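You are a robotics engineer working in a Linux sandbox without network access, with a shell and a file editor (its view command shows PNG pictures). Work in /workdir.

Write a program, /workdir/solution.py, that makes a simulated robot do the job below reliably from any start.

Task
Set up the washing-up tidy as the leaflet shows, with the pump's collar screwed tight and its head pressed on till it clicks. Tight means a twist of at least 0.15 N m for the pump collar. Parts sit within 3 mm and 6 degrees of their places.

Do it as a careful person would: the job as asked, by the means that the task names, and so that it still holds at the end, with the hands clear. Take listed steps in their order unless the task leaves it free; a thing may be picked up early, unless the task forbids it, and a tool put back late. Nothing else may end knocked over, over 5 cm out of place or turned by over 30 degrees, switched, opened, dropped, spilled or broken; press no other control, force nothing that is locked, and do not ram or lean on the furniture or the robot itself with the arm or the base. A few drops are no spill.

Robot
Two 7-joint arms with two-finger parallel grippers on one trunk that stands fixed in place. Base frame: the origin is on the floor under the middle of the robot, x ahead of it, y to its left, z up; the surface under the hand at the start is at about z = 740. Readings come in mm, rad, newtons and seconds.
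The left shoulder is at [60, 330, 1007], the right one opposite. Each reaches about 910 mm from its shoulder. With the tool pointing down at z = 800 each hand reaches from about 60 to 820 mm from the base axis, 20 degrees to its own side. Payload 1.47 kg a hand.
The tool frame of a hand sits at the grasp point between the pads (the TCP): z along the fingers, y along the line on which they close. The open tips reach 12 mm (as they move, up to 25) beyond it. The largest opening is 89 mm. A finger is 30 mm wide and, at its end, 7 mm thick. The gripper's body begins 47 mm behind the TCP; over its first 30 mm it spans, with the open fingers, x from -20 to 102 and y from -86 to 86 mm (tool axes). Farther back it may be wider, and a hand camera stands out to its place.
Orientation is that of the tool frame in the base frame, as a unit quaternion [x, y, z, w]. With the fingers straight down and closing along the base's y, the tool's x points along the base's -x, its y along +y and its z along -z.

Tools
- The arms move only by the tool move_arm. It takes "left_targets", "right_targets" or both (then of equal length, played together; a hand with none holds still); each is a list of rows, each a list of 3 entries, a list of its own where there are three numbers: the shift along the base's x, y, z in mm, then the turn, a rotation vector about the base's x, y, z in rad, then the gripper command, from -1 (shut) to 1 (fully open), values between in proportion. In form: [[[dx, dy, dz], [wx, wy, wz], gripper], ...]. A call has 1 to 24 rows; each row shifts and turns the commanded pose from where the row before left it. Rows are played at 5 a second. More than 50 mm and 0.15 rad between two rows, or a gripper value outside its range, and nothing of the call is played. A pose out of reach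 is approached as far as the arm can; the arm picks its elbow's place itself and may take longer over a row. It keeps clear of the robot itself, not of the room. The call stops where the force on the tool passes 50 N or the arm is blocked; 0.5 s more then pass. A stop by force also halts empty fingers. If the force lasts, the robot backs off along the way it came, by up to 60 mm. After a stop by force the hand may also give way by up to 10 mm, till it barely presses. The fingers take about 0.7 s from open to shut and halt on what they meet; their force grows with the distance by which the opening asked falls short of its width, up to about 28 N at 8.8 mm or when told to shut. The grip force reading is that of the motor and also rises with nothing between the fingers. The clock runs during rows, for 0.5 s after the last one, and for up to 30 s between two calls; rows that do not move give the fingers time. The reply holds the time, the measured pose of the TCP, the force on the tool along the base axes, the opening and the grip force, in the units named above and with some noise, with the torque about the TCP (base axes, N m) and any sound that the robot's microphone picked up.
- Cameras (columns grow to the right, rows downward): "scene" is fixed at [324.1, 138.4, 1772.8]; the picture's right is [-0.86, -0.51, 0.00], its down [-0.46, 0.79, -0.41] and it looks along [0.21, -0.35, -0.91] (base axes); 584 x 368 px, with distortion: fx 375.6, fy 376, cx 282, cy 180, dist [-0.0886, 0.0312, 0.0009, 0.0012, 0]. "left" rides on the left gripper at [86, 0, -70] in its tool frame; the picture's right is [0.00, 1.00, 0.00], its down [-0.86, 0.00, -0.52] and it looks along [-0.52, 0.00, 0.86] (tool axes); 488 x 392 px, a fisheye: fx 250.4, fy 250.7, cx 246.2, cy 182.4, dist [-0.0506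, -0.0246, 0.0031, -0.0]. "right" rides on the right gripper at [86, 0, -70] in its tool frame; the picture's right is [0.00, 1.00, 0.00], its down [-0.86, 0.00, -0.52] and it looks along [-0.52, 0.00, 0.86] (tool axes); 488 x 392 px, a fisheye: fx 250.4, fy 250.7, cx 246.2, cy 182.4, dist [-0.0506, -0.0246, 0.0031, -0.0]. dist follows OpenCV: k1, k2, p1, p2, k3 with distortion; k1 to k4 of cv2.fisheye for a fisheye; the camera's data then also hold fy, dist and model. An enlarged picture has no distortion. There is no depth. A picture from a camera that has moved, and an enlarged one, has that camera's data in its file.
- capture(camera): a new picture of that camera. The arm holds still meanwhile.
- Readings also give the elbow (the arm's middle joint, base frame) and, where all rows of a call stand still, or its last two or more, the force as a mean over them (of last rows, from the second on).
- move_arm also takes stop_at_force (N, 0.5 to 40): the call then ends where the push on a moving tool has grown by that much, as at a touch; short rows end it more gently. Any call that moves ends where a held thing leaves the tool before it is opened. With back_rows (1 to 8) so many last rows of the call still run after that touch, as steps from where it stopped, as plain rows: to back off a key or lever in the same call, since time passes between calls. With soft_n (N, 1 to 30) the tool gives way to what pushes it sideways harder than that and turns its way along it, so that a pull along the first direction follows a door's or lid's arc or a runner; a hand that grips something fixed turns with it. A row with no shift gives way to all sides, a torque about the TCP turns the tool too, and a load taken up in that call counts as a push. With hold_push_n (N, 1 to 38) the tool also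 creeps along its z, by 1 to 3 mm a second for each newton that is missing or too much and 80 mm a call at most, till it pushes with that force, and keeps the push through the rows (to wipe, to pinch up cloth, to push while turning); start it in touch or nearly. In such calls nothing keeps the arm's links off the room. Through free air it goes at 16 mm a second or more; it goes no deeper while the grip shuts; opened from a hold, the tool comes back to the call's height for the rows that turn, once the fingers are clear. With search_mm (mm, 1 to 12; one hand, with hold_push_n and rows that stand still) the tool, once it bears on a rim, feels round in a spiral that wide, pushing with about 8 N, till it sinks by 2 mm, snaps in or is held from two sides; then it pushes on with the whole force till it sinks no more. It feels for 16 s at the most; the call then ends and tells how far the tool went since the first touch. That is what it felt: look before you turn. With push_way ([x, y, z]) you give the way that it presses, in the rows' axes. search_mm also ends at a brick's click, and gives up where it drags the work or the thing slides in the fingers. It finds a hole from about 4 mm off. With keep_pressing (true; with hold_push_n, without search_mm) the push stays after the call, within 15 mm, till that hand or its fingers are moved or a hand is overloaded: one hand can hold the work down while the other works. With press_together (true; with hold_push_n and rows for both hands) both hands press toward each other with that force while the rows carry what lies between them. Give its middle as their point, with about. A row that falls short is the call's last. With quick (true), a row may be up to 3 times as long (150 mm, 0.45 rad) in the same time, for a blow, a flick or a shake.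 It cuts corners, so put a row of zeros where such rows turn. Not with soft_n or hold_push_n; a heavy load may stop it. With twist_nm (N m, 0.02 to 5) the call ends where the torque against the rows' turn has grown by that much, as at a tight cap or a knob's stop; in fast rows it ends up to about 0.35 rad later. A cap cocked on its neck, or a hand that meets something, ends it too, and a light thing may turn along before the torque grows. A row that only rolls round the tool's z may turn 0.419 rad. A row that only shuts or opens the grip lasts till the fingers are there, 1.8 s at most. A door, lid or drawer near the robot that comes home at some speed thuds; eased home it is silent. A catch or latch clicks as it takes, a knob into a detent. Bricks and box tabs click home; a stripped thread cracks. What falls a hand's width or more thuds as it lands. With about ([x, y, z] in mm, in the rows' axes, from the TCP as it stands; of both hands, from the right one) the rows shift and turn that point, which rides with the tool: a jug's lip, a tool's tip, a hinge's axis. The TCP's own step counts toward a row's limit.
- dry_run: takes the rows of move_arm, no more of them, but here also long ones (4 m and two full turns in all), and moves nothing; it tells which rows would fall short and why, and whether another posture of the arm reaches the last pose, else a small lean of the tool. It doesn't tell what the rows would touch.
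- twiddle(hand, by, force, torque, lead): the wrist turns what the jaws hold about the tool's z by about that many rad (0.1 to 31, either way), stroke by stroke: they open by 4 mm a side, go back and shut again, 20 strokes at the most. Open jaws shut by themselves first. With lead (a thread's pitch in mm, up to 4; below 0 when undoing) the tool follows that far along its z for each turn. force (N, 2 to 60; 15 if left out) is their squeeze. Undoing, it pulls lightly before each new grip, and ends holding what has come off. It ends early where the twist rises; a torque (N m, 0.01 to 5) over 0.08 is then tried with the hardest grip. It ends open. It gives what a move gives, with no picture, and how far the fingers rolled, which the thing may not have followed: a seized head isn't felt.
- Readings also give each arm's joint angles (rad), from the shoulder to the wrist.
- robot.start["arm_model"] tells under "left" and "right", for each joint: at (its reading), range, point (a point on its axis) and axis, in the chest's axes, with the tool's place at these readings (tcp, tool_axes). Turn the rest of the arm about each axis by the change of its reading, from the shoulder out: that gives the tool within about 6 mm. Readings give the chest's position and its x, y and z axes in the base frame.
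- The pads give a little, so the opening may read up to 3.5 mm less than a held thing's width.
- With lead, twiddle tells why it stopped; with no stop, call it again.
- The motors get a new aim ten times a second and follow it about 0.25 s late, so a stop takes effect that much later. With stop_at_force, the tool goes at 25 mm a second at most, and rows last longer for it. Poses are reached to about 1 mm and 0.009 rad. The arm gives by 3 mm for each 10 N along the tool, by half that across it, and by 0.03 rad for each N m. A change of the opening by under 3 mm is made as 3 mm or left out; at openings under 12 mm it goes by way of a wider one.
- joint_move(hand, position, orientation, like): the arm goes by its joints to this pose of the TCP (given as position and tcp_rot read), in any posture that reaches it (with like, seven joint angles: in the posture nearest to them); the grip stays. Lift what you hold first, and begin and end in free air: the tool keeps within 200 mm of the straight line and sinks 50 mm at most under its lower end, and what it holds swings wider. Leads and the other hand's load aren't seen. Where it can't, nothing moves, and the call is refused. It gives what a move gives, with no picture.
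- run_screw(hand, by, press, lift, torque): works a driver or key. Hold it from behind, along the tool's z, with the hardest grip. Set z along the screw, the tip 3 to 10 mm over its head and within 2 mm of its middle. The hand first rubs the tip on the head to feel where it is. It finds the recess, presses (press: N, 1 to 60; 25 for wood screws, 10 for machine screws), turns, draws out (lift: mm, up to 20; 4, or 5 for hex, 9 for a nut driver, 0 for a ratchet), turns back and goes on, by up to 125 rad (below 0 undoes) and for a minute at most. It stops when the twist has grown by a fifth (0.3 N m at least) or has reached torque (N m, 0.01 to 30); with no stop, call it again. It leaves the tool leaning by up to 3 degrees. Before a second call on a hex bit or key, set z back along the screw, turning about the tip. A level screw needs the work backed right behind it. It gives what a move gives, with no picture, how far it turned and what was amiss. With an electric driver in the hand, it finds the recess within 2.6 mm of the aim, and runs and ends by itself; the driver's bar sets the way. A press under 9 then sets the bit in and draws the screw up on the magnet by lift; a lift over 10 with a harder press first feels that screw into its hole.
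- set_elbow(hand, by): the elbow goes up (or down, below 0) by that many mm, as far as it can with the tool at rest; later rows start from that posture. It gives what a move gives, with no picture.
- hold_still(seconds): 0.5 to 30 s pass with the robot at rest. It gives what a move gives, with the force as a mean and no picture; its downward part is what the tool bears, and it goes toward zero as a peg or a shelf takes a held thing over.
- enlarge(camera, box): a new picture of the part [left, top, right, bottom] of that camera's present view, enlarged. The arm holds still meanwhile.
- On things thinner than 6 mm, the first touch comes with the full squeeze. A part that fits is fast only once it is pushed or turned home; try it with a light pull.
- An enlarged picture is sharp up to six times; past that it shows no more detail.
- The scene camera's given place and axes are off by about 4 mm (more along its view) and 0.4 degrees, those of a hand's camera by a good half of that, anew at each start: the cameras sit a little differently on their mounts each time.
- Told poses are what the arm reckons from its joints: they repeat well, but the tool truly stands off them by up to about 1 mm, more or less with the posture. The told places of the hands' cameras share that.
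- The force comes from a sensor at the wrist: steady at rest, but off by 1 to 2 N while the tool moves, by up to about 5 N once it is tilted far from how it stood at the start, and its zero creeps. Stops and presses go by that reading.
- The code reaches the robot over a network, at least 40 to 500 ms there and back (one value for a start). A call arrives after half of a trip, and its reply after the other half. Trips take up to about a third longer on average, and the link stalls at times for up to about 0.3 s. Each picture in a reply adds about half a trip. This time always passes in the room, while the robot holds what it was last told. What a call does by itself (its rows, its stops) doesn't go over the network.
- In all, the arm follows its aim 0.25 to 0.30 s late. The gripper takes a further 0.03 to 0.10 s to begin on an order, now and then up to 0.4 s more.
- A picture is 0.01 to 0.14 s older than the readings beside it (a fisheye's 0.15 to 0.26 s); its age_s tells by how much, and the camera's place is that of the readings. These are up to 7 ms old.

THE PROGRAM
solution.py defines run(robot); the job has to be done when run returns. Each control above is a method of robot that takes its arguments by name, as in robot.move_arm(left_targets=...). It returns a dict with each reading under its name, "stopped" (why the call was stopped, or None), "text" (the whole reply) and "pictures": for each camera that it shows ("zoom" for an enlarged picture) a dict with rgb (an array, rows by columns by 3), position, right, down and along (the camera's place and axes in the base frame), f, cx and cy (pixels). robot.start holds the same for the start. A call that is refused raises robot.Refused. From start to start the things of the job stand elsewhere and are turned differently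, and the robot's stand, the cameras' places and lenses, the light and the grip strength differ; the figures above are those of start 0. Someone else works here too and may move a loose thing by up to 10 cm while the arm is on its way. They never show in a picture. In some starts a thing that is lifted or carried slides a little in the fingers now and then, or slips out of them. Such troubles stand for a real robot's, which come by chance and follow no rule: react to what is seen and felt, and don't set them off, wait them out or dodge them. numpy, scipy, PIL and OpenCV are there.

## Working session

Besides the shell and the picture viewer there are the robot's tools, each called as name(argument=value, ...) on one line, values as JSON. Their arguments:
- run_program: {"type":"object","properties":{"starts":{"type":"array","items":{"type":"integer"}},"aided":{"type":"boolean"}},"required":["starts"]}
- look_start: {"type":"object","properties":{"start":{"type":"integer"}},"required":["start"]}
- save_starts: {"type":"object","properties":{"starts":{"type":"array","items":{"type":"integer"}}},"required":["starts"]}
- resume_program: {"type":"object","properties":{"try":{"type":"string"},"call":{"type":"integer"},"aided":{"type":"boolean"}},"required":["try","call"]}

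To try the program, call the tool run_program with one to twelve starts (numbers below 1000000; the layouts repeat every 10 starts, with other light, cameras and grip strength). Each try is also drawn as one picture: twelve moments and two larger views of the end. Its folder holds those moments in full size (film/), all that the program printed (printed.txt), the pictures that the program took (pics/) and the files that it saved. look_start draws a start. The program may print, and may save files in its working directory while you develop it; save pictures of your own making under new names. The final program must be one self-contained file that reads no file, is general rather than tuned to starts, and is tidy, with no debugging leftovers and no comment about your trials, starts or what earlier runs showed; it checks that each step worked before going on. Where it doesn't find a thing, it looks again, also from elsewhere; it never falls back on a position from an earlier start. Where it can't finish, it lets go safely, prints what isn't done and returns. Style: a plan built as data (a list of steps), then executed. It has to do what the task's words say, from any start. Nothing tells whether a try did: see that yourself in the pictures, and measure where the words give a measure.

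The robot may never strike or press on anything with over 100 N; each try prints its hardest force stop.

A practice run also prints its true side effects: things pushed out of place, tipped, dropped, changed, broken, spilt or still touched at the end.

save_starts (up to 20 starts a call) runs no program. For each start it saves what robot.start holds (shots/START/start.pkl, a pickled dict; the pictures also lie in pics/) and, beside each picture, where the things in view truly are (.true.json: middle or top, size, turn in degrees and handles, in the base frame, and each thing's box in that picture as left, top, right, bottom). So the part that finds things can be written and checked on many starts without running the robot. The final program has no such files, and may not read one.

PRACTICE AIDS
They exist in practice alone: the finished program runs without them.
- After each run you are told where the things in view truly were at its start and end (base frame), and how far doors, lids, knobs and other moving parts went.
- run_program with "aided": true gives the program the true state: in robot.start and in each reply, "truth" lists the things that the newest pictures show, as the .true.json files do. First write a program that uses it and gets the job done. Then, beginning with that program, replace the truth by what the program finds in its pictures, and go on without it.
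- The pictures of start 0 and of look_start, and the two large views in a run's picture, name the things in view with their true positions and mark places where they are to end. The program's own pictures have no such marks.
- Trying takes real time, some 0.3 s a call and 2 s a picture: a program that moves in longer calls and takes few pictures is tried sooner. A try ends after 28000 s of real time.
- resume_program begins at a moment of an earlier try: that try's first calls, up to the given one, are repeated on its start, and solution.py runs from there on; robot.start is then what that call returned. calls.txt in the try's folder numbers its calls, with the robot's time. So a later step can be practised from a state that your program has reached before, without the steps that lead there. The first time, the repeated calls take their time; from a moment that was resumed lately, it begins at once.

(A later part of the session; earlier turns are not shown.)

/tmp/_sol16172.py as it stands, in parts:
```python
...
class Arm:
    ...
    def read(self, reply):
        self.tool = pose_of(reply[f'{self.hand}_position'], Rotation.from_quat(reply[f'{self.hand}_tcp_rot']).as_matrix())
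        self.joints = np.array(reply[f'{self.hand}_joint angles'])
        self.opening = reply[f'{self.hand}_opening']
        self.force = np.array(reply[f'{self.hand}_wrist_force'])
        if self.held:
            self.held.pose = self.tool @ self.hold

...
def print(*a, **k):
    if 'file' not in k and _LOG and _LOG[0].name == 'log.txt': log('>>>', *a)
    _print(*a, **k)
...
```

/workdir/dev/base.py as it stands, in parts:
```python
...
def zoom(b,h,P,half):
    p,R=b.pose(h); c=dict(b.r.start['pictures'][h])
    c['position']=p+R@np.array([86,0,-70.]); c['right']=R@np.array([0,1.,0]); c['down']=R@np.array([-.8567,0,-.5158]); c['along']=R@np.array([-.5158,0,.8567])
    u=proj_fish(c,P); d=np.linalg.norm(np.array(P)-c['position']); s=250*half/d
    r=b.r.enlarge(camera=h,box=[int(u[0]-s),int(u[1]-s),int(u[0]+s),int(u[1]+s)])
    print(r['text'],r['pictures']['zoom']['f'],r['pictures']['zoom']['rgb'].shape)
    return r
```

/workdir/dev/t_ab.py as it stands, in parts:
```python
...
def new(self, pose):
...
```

View /workdir/runs/065_start214/film.png

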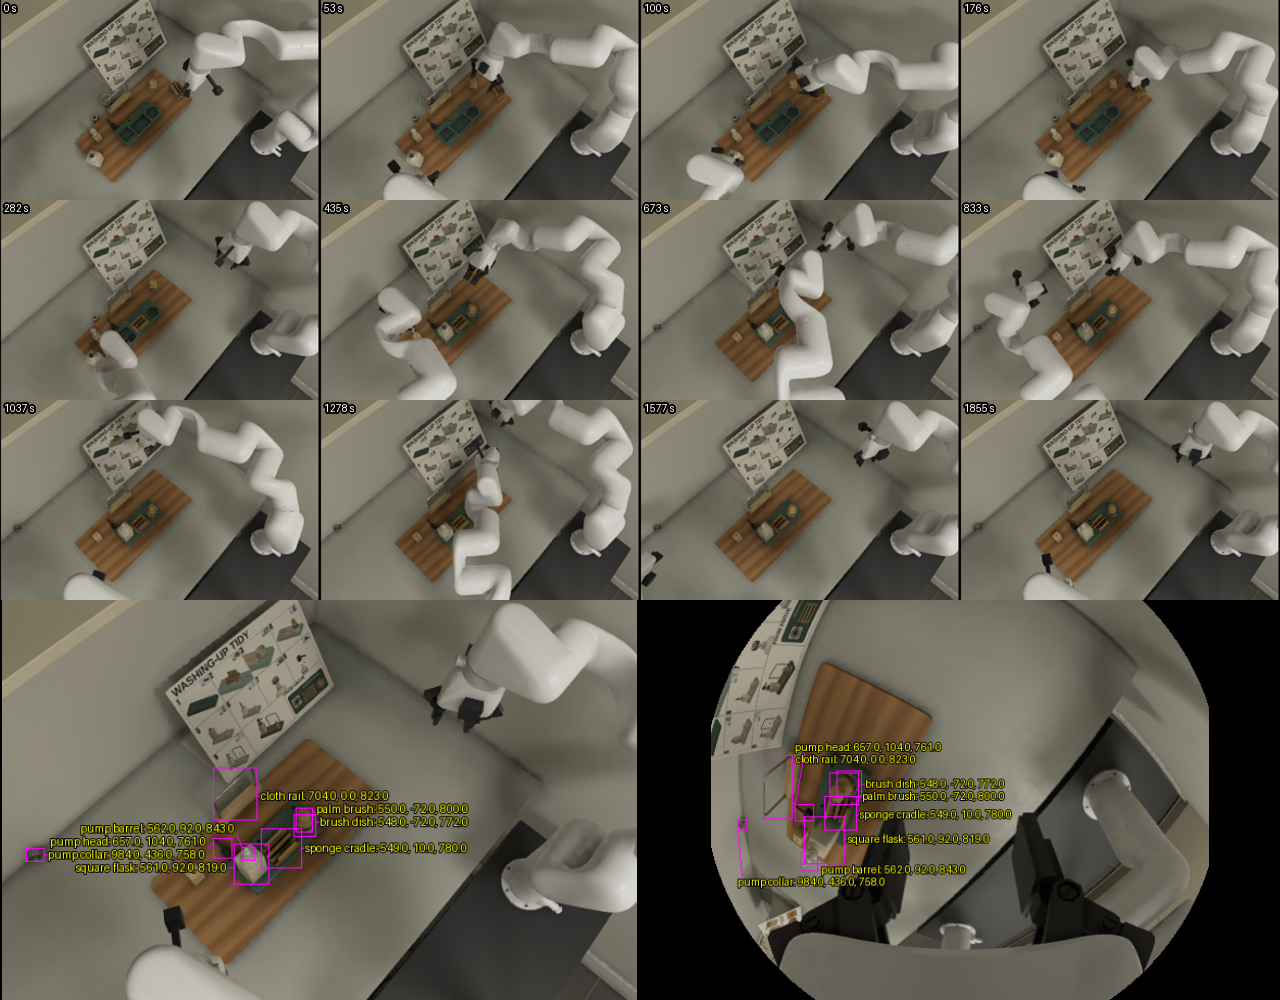

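```bash
cd /workdir && cp solution.py old/final_c.py && ls runs/065_start214 runs/065_start214/film && wc -l runs/065_start214/calls.txt && head -5 runs/065_start214/calls.txt | cut -c1-250 && ls runs/065_start214/pics | wc -l
```

```text
runs/065_start214:
calls.txt
film
film.png
pics
printed.txt
solution.py

runs/065_start214/film:
00_0s.png
01_53s.png
02_100s.png
03_176s.png
04_282s.png
05_435s.png
06_673s.png
07_833s.png
08_1037s.png
09_1278s.png
10_1577s.png
11_1855s.png
1109 runs/065_start214/calls.txt
1 2.5 s joint_move
2 4.8 s joint_move
3 5.9 s hold_still
4 6.0 s enlarge
5 8.5 s joint_move
774
```

```bash
cd /workdir && cat src/h_sight.py
```

```text
# ---------------------------------------------------------------- finding and measuring the things

TALLEST = TABLE + 170                           # no part stands higher
AREA = np.array([(-270, -560), (370, 500)])     # where parts may lie, from the tray's middle
NEARBY = 190                                    # a lost part is first sought this far round its last place
TILES = [(-70, -280), (220, -280), (220, 0), (-70, 0), (-70, 290), (220, 290)]


def corners(thing, margin, pose=None):
    """The corners of the box round a thing."""
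    box = zip(thing.mesh.points.min(axis=0) - margin, thing.mesh.points.max(axis=0) + margin)
    return carry(thing.pose if pose is None else pose, list(itertools.product(*box)))


def landmarks(thing, pose=None):
    return carry(thing.pose if pose is None else pose, thing.balls[5::10, :3])


def patch(centre, half):
    """Points spread over a square of the bench."""
    return np.array([(centre[0] + a, centre[1] + b, TABLE + 20) for a, b in itertools.product((-half, 0, half), repeat=2)])


def nearer_arm(rig, point):
    return min(rig.arms, key=lambda arm: abs(arm.pivots[0, 1] - point[1]))


def two_views(rig, points, frame, but, worker=None):
    """Pictures of `frame` by both cameras, from different sides; a worker's camera stays where it is."""
    if worker is None:
        worker = nearer_arm(rig, points.mean(axis=0))
        if length((rig.other(worker).tool[:3, 3] - points.mean(axis=0))[:2]) < 150:
            rig.park(rig.other(worker))
        rig.watch(worker, points, but=but)
    rig.watch(rig.other(worker), points, [(worker.tool @ CAMERA)[:3, 3]], but)
    views = [view for view in (rig.snap(rig.other(worker), frame), rig.snap(worker, frame)) if view]
    if not views:
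        raise Setback('neither camera faces the work')
    return views


def identify(rig, thing, pose, worker=None):
    """Takes a close look at where a thing is thought to lie; gives its best fit there or near by, if any is convincing."""
    views = two_views(rig, landmarks(thing, pose), corners(thing, 22, pose), thing.stack, worker)
    search = Search(thing, views, rig.placed(*thing.stack))
    rivals = search.candidates(carry(pose, thing.mesh.middle)[:2] + [[-30], [30]], rig.homes(thing), 2400)
    return search.best([pose] + rivals[:4])


def confirm(rig, thing, worker=None):
    """Sees that a thing still lies about where it did, and takes its pose anew."""
    guess = identify(rig, thing, thing.pose, worker)
    if guess is None:
        thing.lose()
        raise Setback(f'the {thing.name} is not where it was')
    thing.move_to(guess.pose)


def single_out(rig, thing, poses):
    """Looks closely at up to three of these places, till one shows the thing plainly; it takes the best pose seen."""
    guesses = []
    for _ in range(3):
        if poses and not any(guess.closure > PLAIN for guess in guesses):
            guesses += filter(None, [identify(rig, thing, poses[0])])
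            poses = [pose for pose in poses if length(carry(pose - poses[0], thing.mesh.middle)) > 25]
    if guesses:
        thing.move_to(max(guesses, key=attrgetter('closure')).pose)


def look_over(rig, centre, earlier):
    """Pictures a square of the bench from above, from another side than the earlier pictures of it."""
    arm = nearer_arm(rig, centre)
    if abs(rig.other(arm).tool[1, 3] - centre[1]) < 330:
        rig.park(rig.other(arm))
    rig.watch(arm, patch(centre, 80), [view.eye for view in earlier], [rig.things.tray], (400, 470), 0.95)
    return [view for view in [rig.snap(arm, patch(centre, 165))] if view]


def whereabouts(thing, middle, reach):
    """The corners of the area in which a thing may lie: clear of the walls, and within reach of its last place."""
    area = middle + AREA + thing.mesh.radius * np.array([(0, 1), (-1, 0)])
    return area if thing.last is None else np.clip(carry(thing.last, thing.mesh.middle)[:2] + [[-reach], [reach]], *area)


def seek(rig, things):
    """Looks for lost things: first round where they last were, then all over the bench, then from other sides."""
    middle = rig.things.tray.latest[:2, 3]
    nearby = [tuple(carry(thing.last, thing.mesh.middle)[:2]) for thing in things if thing.last is not None]
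    tiles, pictures = [tuple(middle + tile) for tile in TILES], {}
    for arm in rig.arms:
        rig.park(arm)
    with rig.keeping_above(TALLEST):
        for centres, reach in [(2 * nearby, NEARBY)] + 3 * [(tiles, np.inf)]:
            for centre in centres:
                pictures[centre] = pictures.get(centre, []) + look_over(rig, centre, pictures.get(centre, []))
            views = sum(pictures.values(), [])
            if centres is tiles:
                measure(rig, [Guess(thing, thing.pose, GROUNDED) for thing in (rig.things.board, rig.things.leaflet)], views)
            for thing in (thing for thing in things if thing.pose is None and views):
                poses = Search(thing, views, rig.placed(*thing.stack)).candidates(whereabouts(thing, middle, reach), rig.homes(thing))
                log('  seek', thing.name, [(carry(p, thing.mesh.middle).round().tolist(), round(float(MERITS[id(p)]), 2)) for p in poses[:3]])  # dev
                holders = [seat.pose for seat in rig.seats_of(thing) if seat.base is rig.things.board and thing.last is None]
                single_out(rig, thing, holders + poses)
            if all(thing.pose is not None for thing in things):
                return


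def trace(rig, seat):
    """Looks for a lost part in its seat, wherever that is by now; one that is covered by others is taken to be there."""
    if seat.base.pose is not None:
        with suppress(Setback):
            confirm(rig, seat.base)
    need(rig, seat.base, seat.frame)
    if seat.part.riders:
        seat.part.move_to(seat.pose)
    else:
        single_out(rig, seat.part, [seat.pose])


def need(rig, *things):
    """Makes sure that the poses of these things are known."""
    for thing in things:
        for seat in vars(rig.seats).values():
            if thing.pose is None and seat.part is thing and thing in seat.base.riders:
                trace(rig, seat)
        if thing.pose is None:
            seek(rig, [thing])
        if thing.pose is None:
            raise Setback(f'the {thing.name} is not to be found')


def find_fixture(rig, thing, views):
    """Seeks the board, the tray or the leaflet, and stands it on what is known; tells whether it was found."""
    search = Search(thing, views, rig.placed())
    guess = search.best(search.candidates(BENCH, count=30000)[:4])
    if guess:
        thing.pose = search.relief.settle(thing, levelled(guess.pose, thing.mesh.middle)[None])[0]
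    return guess is not None


def overview(rig):
    """Finds the board, then the tray on it, then the leaflet, in wide pictures from high up."""
    missing, views = [rig.things.board, rig.things.tray, rig.things.leaflet], []
    for _ in range(3):
        for arm in rig.arms:
            centre = (640, 0.35 * arm.pivots[0, 1])
            rig.park(rig.other(arm))
            rig.watch(arm, patch(centre, 100), [view.eye for view in views if view.arm is arm], (), (520, 600), 0.9)
            views += [view for view in [rig.snap(arm, patch(centre, 330))] if view]
            arm.white = np.median([view.rgb[::4, ::4] for view in views if view.arm is arm], axis=(0, 1, 2))
        while find_fixture(rig, missing[0], views):
            missing.pop(0)
            if not missing:
                return
    raise Setback(f'the {missing[0].name} is not in sight')


def calibrate(rig):
    """Finds which way round the tray stands and how the cameras sit on their mounts, from pictures of the tray from six sides."""
    tray, views = rig.things.tray, []
    for _, arm in itertools.product(range(3), rig.arms):
        rig.park(rig.other(arm))
        rig.watch(arm, landmarks(tray), [view.eye for view in views if view.arm is arm], [tray], (280, 340))
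        views += [view for view in [rig.snap(arm, corners(tray, 12))] if view]
    pose = max(tray.pose @ spins(2), key=lambda pose: fit([Guess(tray, pose, GROUNDED)], views, [], WIDE + FINE)[0].gain)
    guess, = fit([Guess(tray, pose, GROUNDED * [1, 1, 0.25, 1, 1, 1])], views, [], WIDE + FINE, True, 500)
    show(guess, views, [])  # dev
    for arm in rig.arms: log('   mount', np.round(twist_between(np.eye(4), arm.mount, np.zeros(3)) * [1, 1, 1, 57.3, 57.3, 57.3], 2))  # dev
    if guess.score < SURE:
        raise Setback('the tray is not where it seemed to be')
    tray.pose = guess.pose


def survey(rig):
    """Finds everything afresh. The hands stay high till all that they could catch on is known; a low part may turn up later."""
    things = rig.things
    tall, low = [things.barrel, things.rail, things.flask, things.cradle, things.brush], [things.dish, things.head, things.collar]
    rig.forget()
    overview(rig)
    rig.floor = TALLEST
    calibrate(rig)
    seek(rig, tall + low)
    need(rig, *tall)
    rig.floor = TABLE


def measure(rig, guesses, views):
    """Fits the guesses to the views together. Things that fit take their new poses; the others are given back."""
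    others = [(thing.mesh, thing.pose) for thing in rig.placed(*(guess.thing for guess in guesses))]
    for guess in guesses:
        guess.pose = refit(guess, views, others + [other.body for other in guesses if other is not guess]).pose
    fit(guesses, views, others, FINE[1:])
    for guess in guesses: show(guess, views, others + [g.body for g in guesses if g is not guess], guess.score < KEPT)  # dev
    for guess in reversed(guesses):
        if guess.score > KEPT:
            guess.thing.move_to(guess.pose)
    for arm in rig.arms:
        if arm.held:
            arm.hold = inv(arm.tool) @ arm.held.pose
    return [guess.thing for guess in guesses if guess.score <= KEPT]


def guess_hold(rig, arm, views, count=10000):
    """A guess at the pose of what is held, which may have slid or swung between the pads."""
    slides, swings = CHANCE.normal(0, (9, 0.5, 9), (count, 3)), np.outer(CHANCE.uniform(-1.8, 1.8, count), Y)
    poses = arm.tool @ pose_of(slides, rot(swings)) @ arm.hold
    merits = Search(arm.held, views, rig.placed(arm.held)).merits(poses, 3.0)
    return Guess(arm.held, arm.held.pose, LOOSE, poses[np.argsort(-merits)[:7]])


def guess_lean(thing):
    """A guess at the pose of a thing that was stood up and may have tipped."""
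    return Guess(thing, thing.pose, LOOSE, [thing.pose @ turned(5 * DEG * axis) for axis in (X, Y, -X, -Y)])


def guess_upright(thing):
    return Guess(thing, levelled(thing.pose, thing.mesh.middle), LEVEL)


def seat_views(rig, seat, worker=None):
    """Two pictures of a part and the rim of its seat."""
    rim = carry(seat.pose, list(itertools.product((-25, 25), (-25, 25), (seat.depth - 15, seat.depth))))
    points = np.vstack([landmarks(seat.part)[::2], rim[1::2] + 8 * Z])
    return two_views(rig, points, np.vstack([corners(seat.part, 10), rim]), seat.part.stack, worker)


def inspect(rig, seat, worker=None):
    """Measures a part against its seat and tells whether it sits there."""
    part, base = seat.part, seat.base
    guesses = [guess_lean(part)] if seat.hides_base else [guess_lean(part), guess_upright(base)]
    unseen = measure(rig, guesses, seat_views(rig, seat, worker))
    if part in unseen or (unseen and not seat.holds):
        for thing in unseen:
            thing.lose()
        raise Setback(f'the {unseen[0].name} is not seen in its place')
    log('   seated miss', np.round(seat.miss * [1, 1, 1, 57.3, 57.3, 57.3], 1), seat.holds, 'askew', np.round(seat.askew[3:] / DEG, 1))  # dev
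    base.riders = base.riders | {part} if seat.holds else base.riders - {part}
    return seat.holds
```

```bash
cd /workdir && cat src/g_rig.py; awk '$2>425 && $2<560' runs/065_start214/calls.txt | tr '\n' ';' | cut -c1-2500
```

```text
# ---------------------------------------------------------------- moving and looking

UNSEEN = TABLE + 235                # till the bench has been looked over, things are taken to stand this high
WALLS = np.array([420, -595])       # the bench's back and side wall, from the tray's middle


class Setback(Exception):
    """Something didn't go as meant; the step is taken up anew."""


class Refusal(Setback):
    """The robot refused a call."""


class NoWay(Setback):
    """No hand can get at a part, or bring it on."""


class NoRoute(Setback):
    """An arm finds no free way to a pose."""


class Rig:
    """The robot with its arms, and what is known of the things on the bench."""

    def __init__(self, robot):
        self.robot, self.things = robot, make_things()
        self.seats = make_seats(self.things)
        self.arms = [Arm(hand, robot.start) for hand in ('left', 'right')]
        self.floor = UNSEEN     # the hands stay above this
        self.settled = True
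        self.clicks = 0         # how many have been heard

    def forget(self):
        """Drops all that has been found out about the things and the cameras."""
        self.floor = UNSEEN
        for thing in vars(self.things).values():
            thing.pose = thing.last = None
        for arm in self.arms:
            arm.mount = np.eye(4)

    @contextmanager
    def keeping_above(self, floor):
        former, self.floor = self.floor, floor
        try:
            yield
        finally:
            self.floor = former

    def other(self, arm):
        return self.arms[arm is self.arms[0]]

    def placed(self, *but):
        """The things whose poses are known, but for these."""
        return [thing for thing in vars(self.things).values() if thing.pose is not None and thing not in but]

    def seats_of(self, thing):
        """Those seats and holders of a thing whose places are known."""
        return [seat for seat in vars(self.seats).values() if seat.part is thing and {seat.base, seat.frame} <= set(self.placed())]

    def homes(self, thing):
        """For each of them, the poses in which it may be there."""
        return [seat.likely_poses for seat in self.seats_of(thing)]

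    def room(self, arm, *but, parked=False):
        """The arm's surroundings without its load and the things named, if need be with the other arm taken as parked."""
        other = self.other(arm)
        balls = other.balls((PARKED if parked else other.joints)[None])[0]
        return Room(self.placed(arm.held, *but), balls, self.floor, self.walls(arm))

    def walls(self, arm):
        """Where the walls are; till the tray shows that, the arm goes no farther out than it has to."""
        if self.things.tray.pose is not None:
            return WALLS + self.things.tray.pose[:2, 3]
        limbs = arm.limb_balls(arm.joints[None])[0]
        return 950, min(-520, (limbs[:, 1] - limbs[:, 3]).min() - FAR)

    def call(self, control, **arguments):
        """Runs a control that gives readings, and tells why it was stopped, if it was."""
        try:
            reply = getattr(self.robot, control)(**arguments)
        except self.robot.Refused as refusal:
            log('   refused', control, refusal)  # dev
            raise Refusal(f'{control} was refused: {refusal}') from refusal
        watch_reply(self, control, arguments, reply)  # dev
        self.settled = control == 'hold_still'
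        self.clicks += any(word in reply['text'].partition('heard:')[2] for word in ('snap', 'click'))
        for arm in self.arms:
            arm.read(reply)
        for arm in self.arms:
            if arm.held and arm.opening < 2:
                thing, arm.held = arm.held, None
                thing.lose()
                raise Setback(f'the {thing.name} slipped out of the fingers')
        return reply['stopped']

    def play(self, arm, rows, **options):
        """Plays (shift, turn) rows with the gripper as it is told to be."""
        rows = [[list(map(float, shift)), list(map(float, turn)), arm.order] for shift, turn in rows]
        for first in range(0, len(rows), 24):
            stopped = self.call('move_arm', **{f'{arm.hand}_targets': rows[first:first + 24]}, **options)
            if stopped:
                return stopped
        return None

    def slide(self, arm, target, step=20.0, **options):
        """Moves the tool along a straight line, by `step` mm a row."""
        twist = twist_between(arm.tool, target, np.zeros(3))
        count = int(max(length(twist[:3]) / step, length(twist[3:]) / 0.08)) + 1
        return self.play(arm, [(twist[:3] / count, twist[3:] / count)] * count, **options)

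    def open_to(self, arm, opening):
        arm.held, arm.order = None, float(np.clip(opening / 44 - 1, -1, 1))
        self.play(arm, [(np.zeros(3), np.zeros(3))])

    def take_posture(self, arm, joints, tool=None, halvings=2):
        tool = arm.tools(joints[None])[0] if tool is None else tool
        try:
            stopped = self.call('joint_move', hand=arm.hand, position=tool[:3, 3].tolist(), like=joints.tolist(),
                                orientation=Rotation.from_matrix(tool[:3, :3]).as_quat().tolist())
        except Refusal:
            if not halvings:
                raise
            self.take_posture(arm, (arm.joints + joints) / 2, halvings=halvings - 1)
            return self.take_posture(arm, joints, tool, halvings - 1)
        if np.abs(arm.joints - joints).max() > 0.25: log('   posture', np.round(joints, 2), 'got', arm.joints)  # dev
        if stopped:
            raise Setback(f'the {arm.hand} arm was stopped on its way: {stopped}')

    def follow(self, arm, route, tool=None):
        """Goes through these postures; with a load by short legs, which can't cut the curves of the planned way."""
        if arm.held:
            route = [joints for leg in itertools.pairwise([arm.joints, *route]) for joints in short_legs(arm, *leg)]
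        for joints in route[:-1]:
            self.take_posture(arm, joints)
        self.take_posture(arm, route[-1], tool)

    def park(self, arm):
        if np.abs(arm.joints - PARKED)[:6].max() > 0.1:
            route = find_route(arm, self.room(arm), np.append(PARKED[:6], np.clip(arm.joints[6], -2.5, 2.5)))
            if route is None:
                raise NoRoute(f'the {arm.hand} arm has no free way back')
            self.follow(arm, route)

    def travel(self, arm, tool, work):
        """Brings the tool through free air to a pose from which it can slide on to the pose `work`."""
        at_work, _ = arm.solve(work[None])
        (joints,), _ = arm.solve(tool[None], at_work)
        if self.room(arm).to_other_arm(arm.balls(np.vstack([at_work, np.linspace(arm.joints, joints, 12)]))).min() < 60:
            self.park(self.other(arm))
        route = find_route(arm, self.room(arm), joints)
        if route is None:
            self.park(self.other(arm))
            route = find_route(arm, self.room(arm), joints)
        if route is None:
            raise NoRoute(f'the {arm.hand} arm has no free way there')
        self.follow(arm, route, tool)

    def snap(self, arm, points):
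        """An enlarged picture of these points from where the camera is, or None if it doesn't face them."""
        lens, local = arm.lens, carry(inv(arm.tool @ CAMERA), points)
        angle = angle_between(local, Z)
        bent = angle * (1 + sum(k * angle ** (2 * i + 2) for i, k in enumerate(lens['dist'])))
        pixels = unit(local[:, :2]) * (lens['f'] * bent)[:, None] + (lens['cx'], lens['cy'])
        centre, half = (pixels.min(axis=0) + pixels.max(axis=0)) / 2, np.clip(np.ptp(pixels, axis=0).max() / 2, 30, 150)
        size = np.array(lens['rgb'].shape[1::-1])
        if (centre < 0).any() or (centre > size).any():
            return None
        centre = np.clip(centre, half + 1, size - half - 1)
        if not self.settled:
            self.call('hold_still', seconds=0.5)
        reply = self.robot.enlarge(camera=arm.hand, box=[int(v) for v in (*(centre - half), *(centre + half))])
        balls = np.vstack([each.balls(each.joints[None], loaded=False)[0] for each in self.arms])
        return View(reply['pictures']['zoom'], arm, balls)

    def watch(self, arm, points, unlike=(), but=(), distances=(270, 370, 470), steepness=0.72):
        """Brings the camera to where it sees the points well, and tells whether it got there."""
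        room = self.room(arm)
        for joints in plan_view(arm, room, self.room(arm, *but), points, unlike, distances, steepness):
            if np.array_equal(joints, arm.joints):
                return True
            route = find_route(arm, room, joints)
            if route:
                self.follow(arm, route)
                return True
        return False
257 428.2 s move_arm;258 430.9 s move_arm;259 432.1 s move_arm;260 435.2 s move_arm;261 437.5 s joint_move;262 438.7 s hold_still;263 438.8 s enlarge;264 439.0 s enlarge;265 443.6 s joint_move;266 444.7 s joint_move;267 446.5 s joint_move;268 448.3 s joint_move;269 449.7 s move_arm;270 453.0 s joint_move;271 454.1 s hold_still;272 454.2 s enlarge;273 454.4 s enlarge;274 458.0 s move_arm;275 459.1 s move_arm;276 464.5 s move_arm;277 467.4 s move_arm;278 469.3 s move_arm;279 470.3 s move_arm;280 473.0 s move_arm;281 474.4 s hold_still;282 474.5 s enlarge;283 474.7 s enlarge;284 477.8 s move_arm;285 479.9 s joint_move;286 481.6 s joint_move;287 482.7 s joint_move;288 485.7 s joint_move;289 486.9 s hold_still;290 487.0 s enlarge;291 487.2 s enlarge;292 490.6 s move_arm;293 492.5 s move_arm;294 493.5 s move_arm;295 495.4 s move_arm;296 500.9 s joint_move;297 502.1 s hold_still;298 502.2 s enlarge;299 502.4 s enlarge;300 506.2 s joint_move;301 507.9 s joint_move;302 510.7 s move_arm;303 513.1 s joint_move;304 515.2 s joint_move;305 516.3 s hold_still;306 516.4 s enlarge;307 519.0 s joint_move;308 520.1 s hold_still;309 520.2 s enlarge;310 524.5 s joint_move;311 529.5 s joint_move;312 530.6 s hold_still;313 530.7 s enlarge;314 530.9 s enlarge;315 533.7 s enlarge;316 533.9 s enlarge;317 538.2 s joint_move;318 540.5 s joint_move;319 541.6 s hold_still;320 541.8 s enlarge;321 542.0 s enlarge;322 545.3 s joint_move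;323 546.5 s hold_still;324 546.6 s enlarge;325 548.4 s joint_move;326 549.5 s hold_still;327 549.6 s enlarge;328 551.8 s joint_move;329 553.1 s hold_still;330 553.2 s enlarge;331 554.9 s joint_move;332 556.0 s hold_still;333 556.1 s enlarge;334 558.4 s joint_move;335 559.5 s hold_still;336 559.6 s enlarge;
```

```bash
cd /workdir && ls runs/065_start214/pics | head -8; grep -n enlarge runs/065_start214/calls.txt | awk '{print NR, $0}' | awk '$3>425 && $3<560' | tr '\n' ';'; python3 - <<'E'
import json,glob
fs=sorted(glob.glob('runs/065_start214/pics/*zoom*.json'))
print(len(fs), fs[:3]); print(open(fs[0]).read()[:600])
E
```

```text
000_left.json
000_left.png
000_right.json
000_right.png
000_scene.json
000_scene.png
005_zoom.json
005_zoom.png
69 263:263 438.8 s enlarge;70 264:264 439.0 s enlarge;71 272:272 454.2 s enlarge;72 273:273 454.4 s enlarge;73 282:282 474.5 s enlarge;74 283:283 474.7 s enlarge;75 290:290 487.0 s enlarge;76 291:291 487.2 s enlarge;77 298:298 502.2 s enlarge;78 299:299 502.4 s enlarge;79 306:306 516.4 s enlarge;80 309:309 520.2 s enlarge;81 313:313 530.7 s enlarge;82 314:314 530.9 s enlarge;83 315:315 533.7 s enlarge;84 316:316 533.9 s enlarge;85 320:320 541.8 s enlarge;86 321:321 542.0 s enlarge;87 324:324 546.6 s enlarge;88 327:327 549.6 s enlarge;89 330:330 553.2 s enlarge;90 333:333 556.1 s enlarge;91 336:336 559.6 s enlarge;384 ['runs/065_start214/pics/005_zoom.json', 'runs/065_start214/pics/010_zoom.json', 'runs/065_start214/pics/015_zoom.json']
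{"position": [529.6, 385.1, 1190.0], "right": [0.923, 0.3848, 0.0015], "down": [0.2765, -0.666, 0.6929], "along": [0.2676, -0.6391, -0.7211], "f": 229.4, "cx": 187.7, "cy": 325.9, "age_s": 0.19}
```

```bash
cd /workdir && python3 - <<'E'
import glob
from PIL import Image, ImageDraw
fs=sorted(glob.glob('runs/065_start214/pics/*zoom.png'), key=lambda f:int(f.split('/')[-1].split('_')[0]))
sel=fs[70:90]
W=256
im=Image.new('RGB',(W*5,W*4))
for i,f in enumerate(sel):
    p=Image.open(f).convert('RGB').resize((W,W)); ImageDraw.Draw(p).text((3,3),f.split('/')[-1],fill=(255,255,0))
    im.paste(p,((i%5)*W,(i//5)*W))
im.save('pics/m214.png')
E
```

```text
(no output)
```

View /workdir/pics/m214.png

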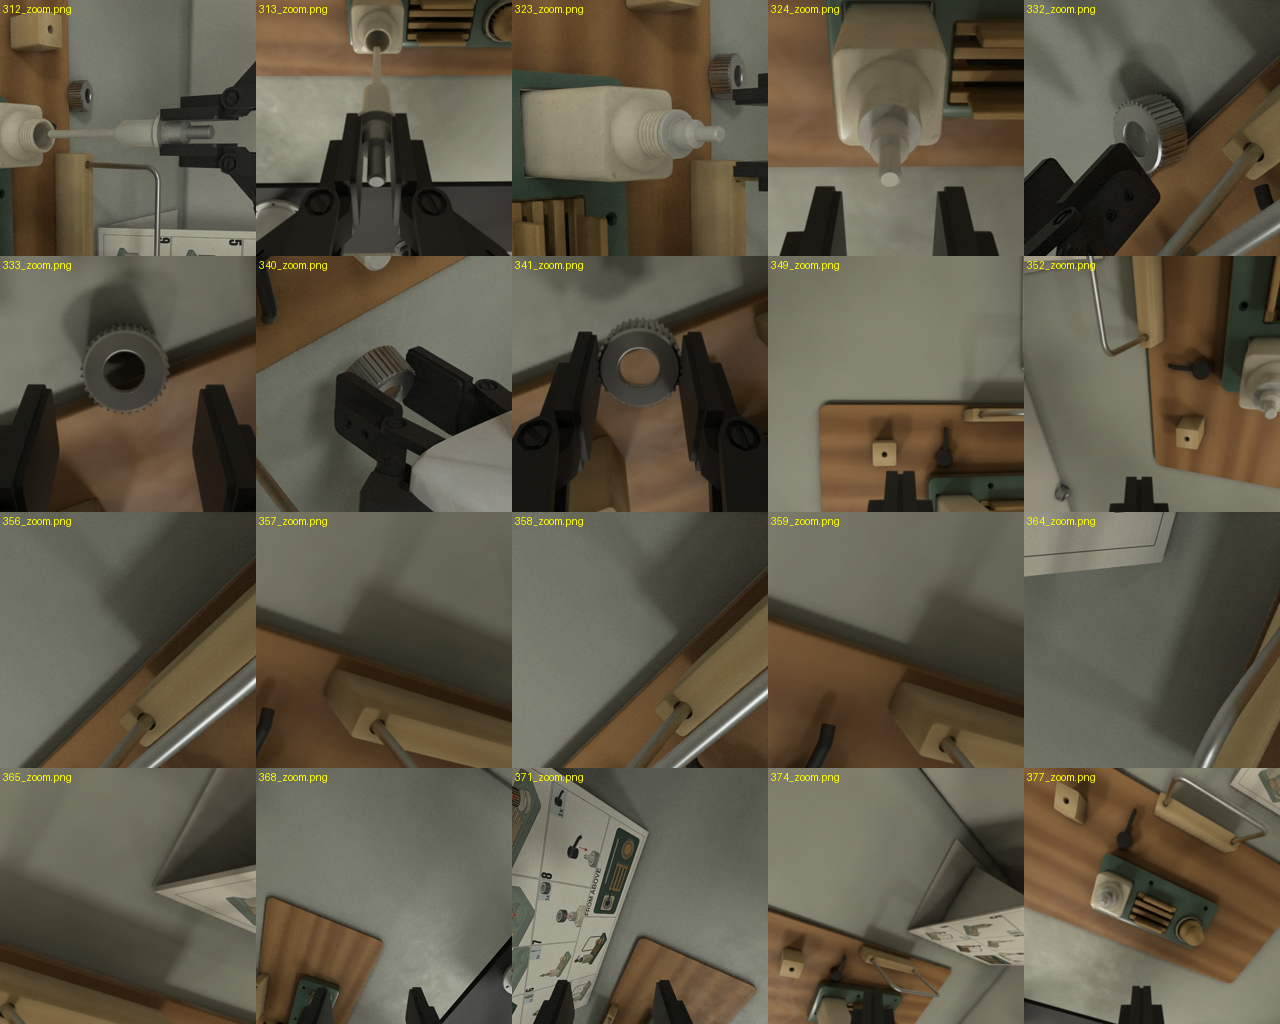

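```bash
cd /workdir && python3 - <<'E'
import glob
from PIL import Image, ImageDraw
fs=sorted(glob.glob('runs/065_start205/pics/*zoom.png'), key=lambda f:int(f.split('/')[-1].split('_')[0]))
sel=fs[-48:]
W=200
im=Image.new('RGB',(W*8,W*6))
for i,f in enumerate(sel):
    p=Image.open(f).convert('RGB').resize((W,W)); ImageDraw.Draw(p).text((3,3),f.split('/')[-1],fill=(255,255,0))
    im.paste(p,((i%8)*W,(i//8)*W))
im.save('pics/m205.png')
E
```

```text
(no output)
```

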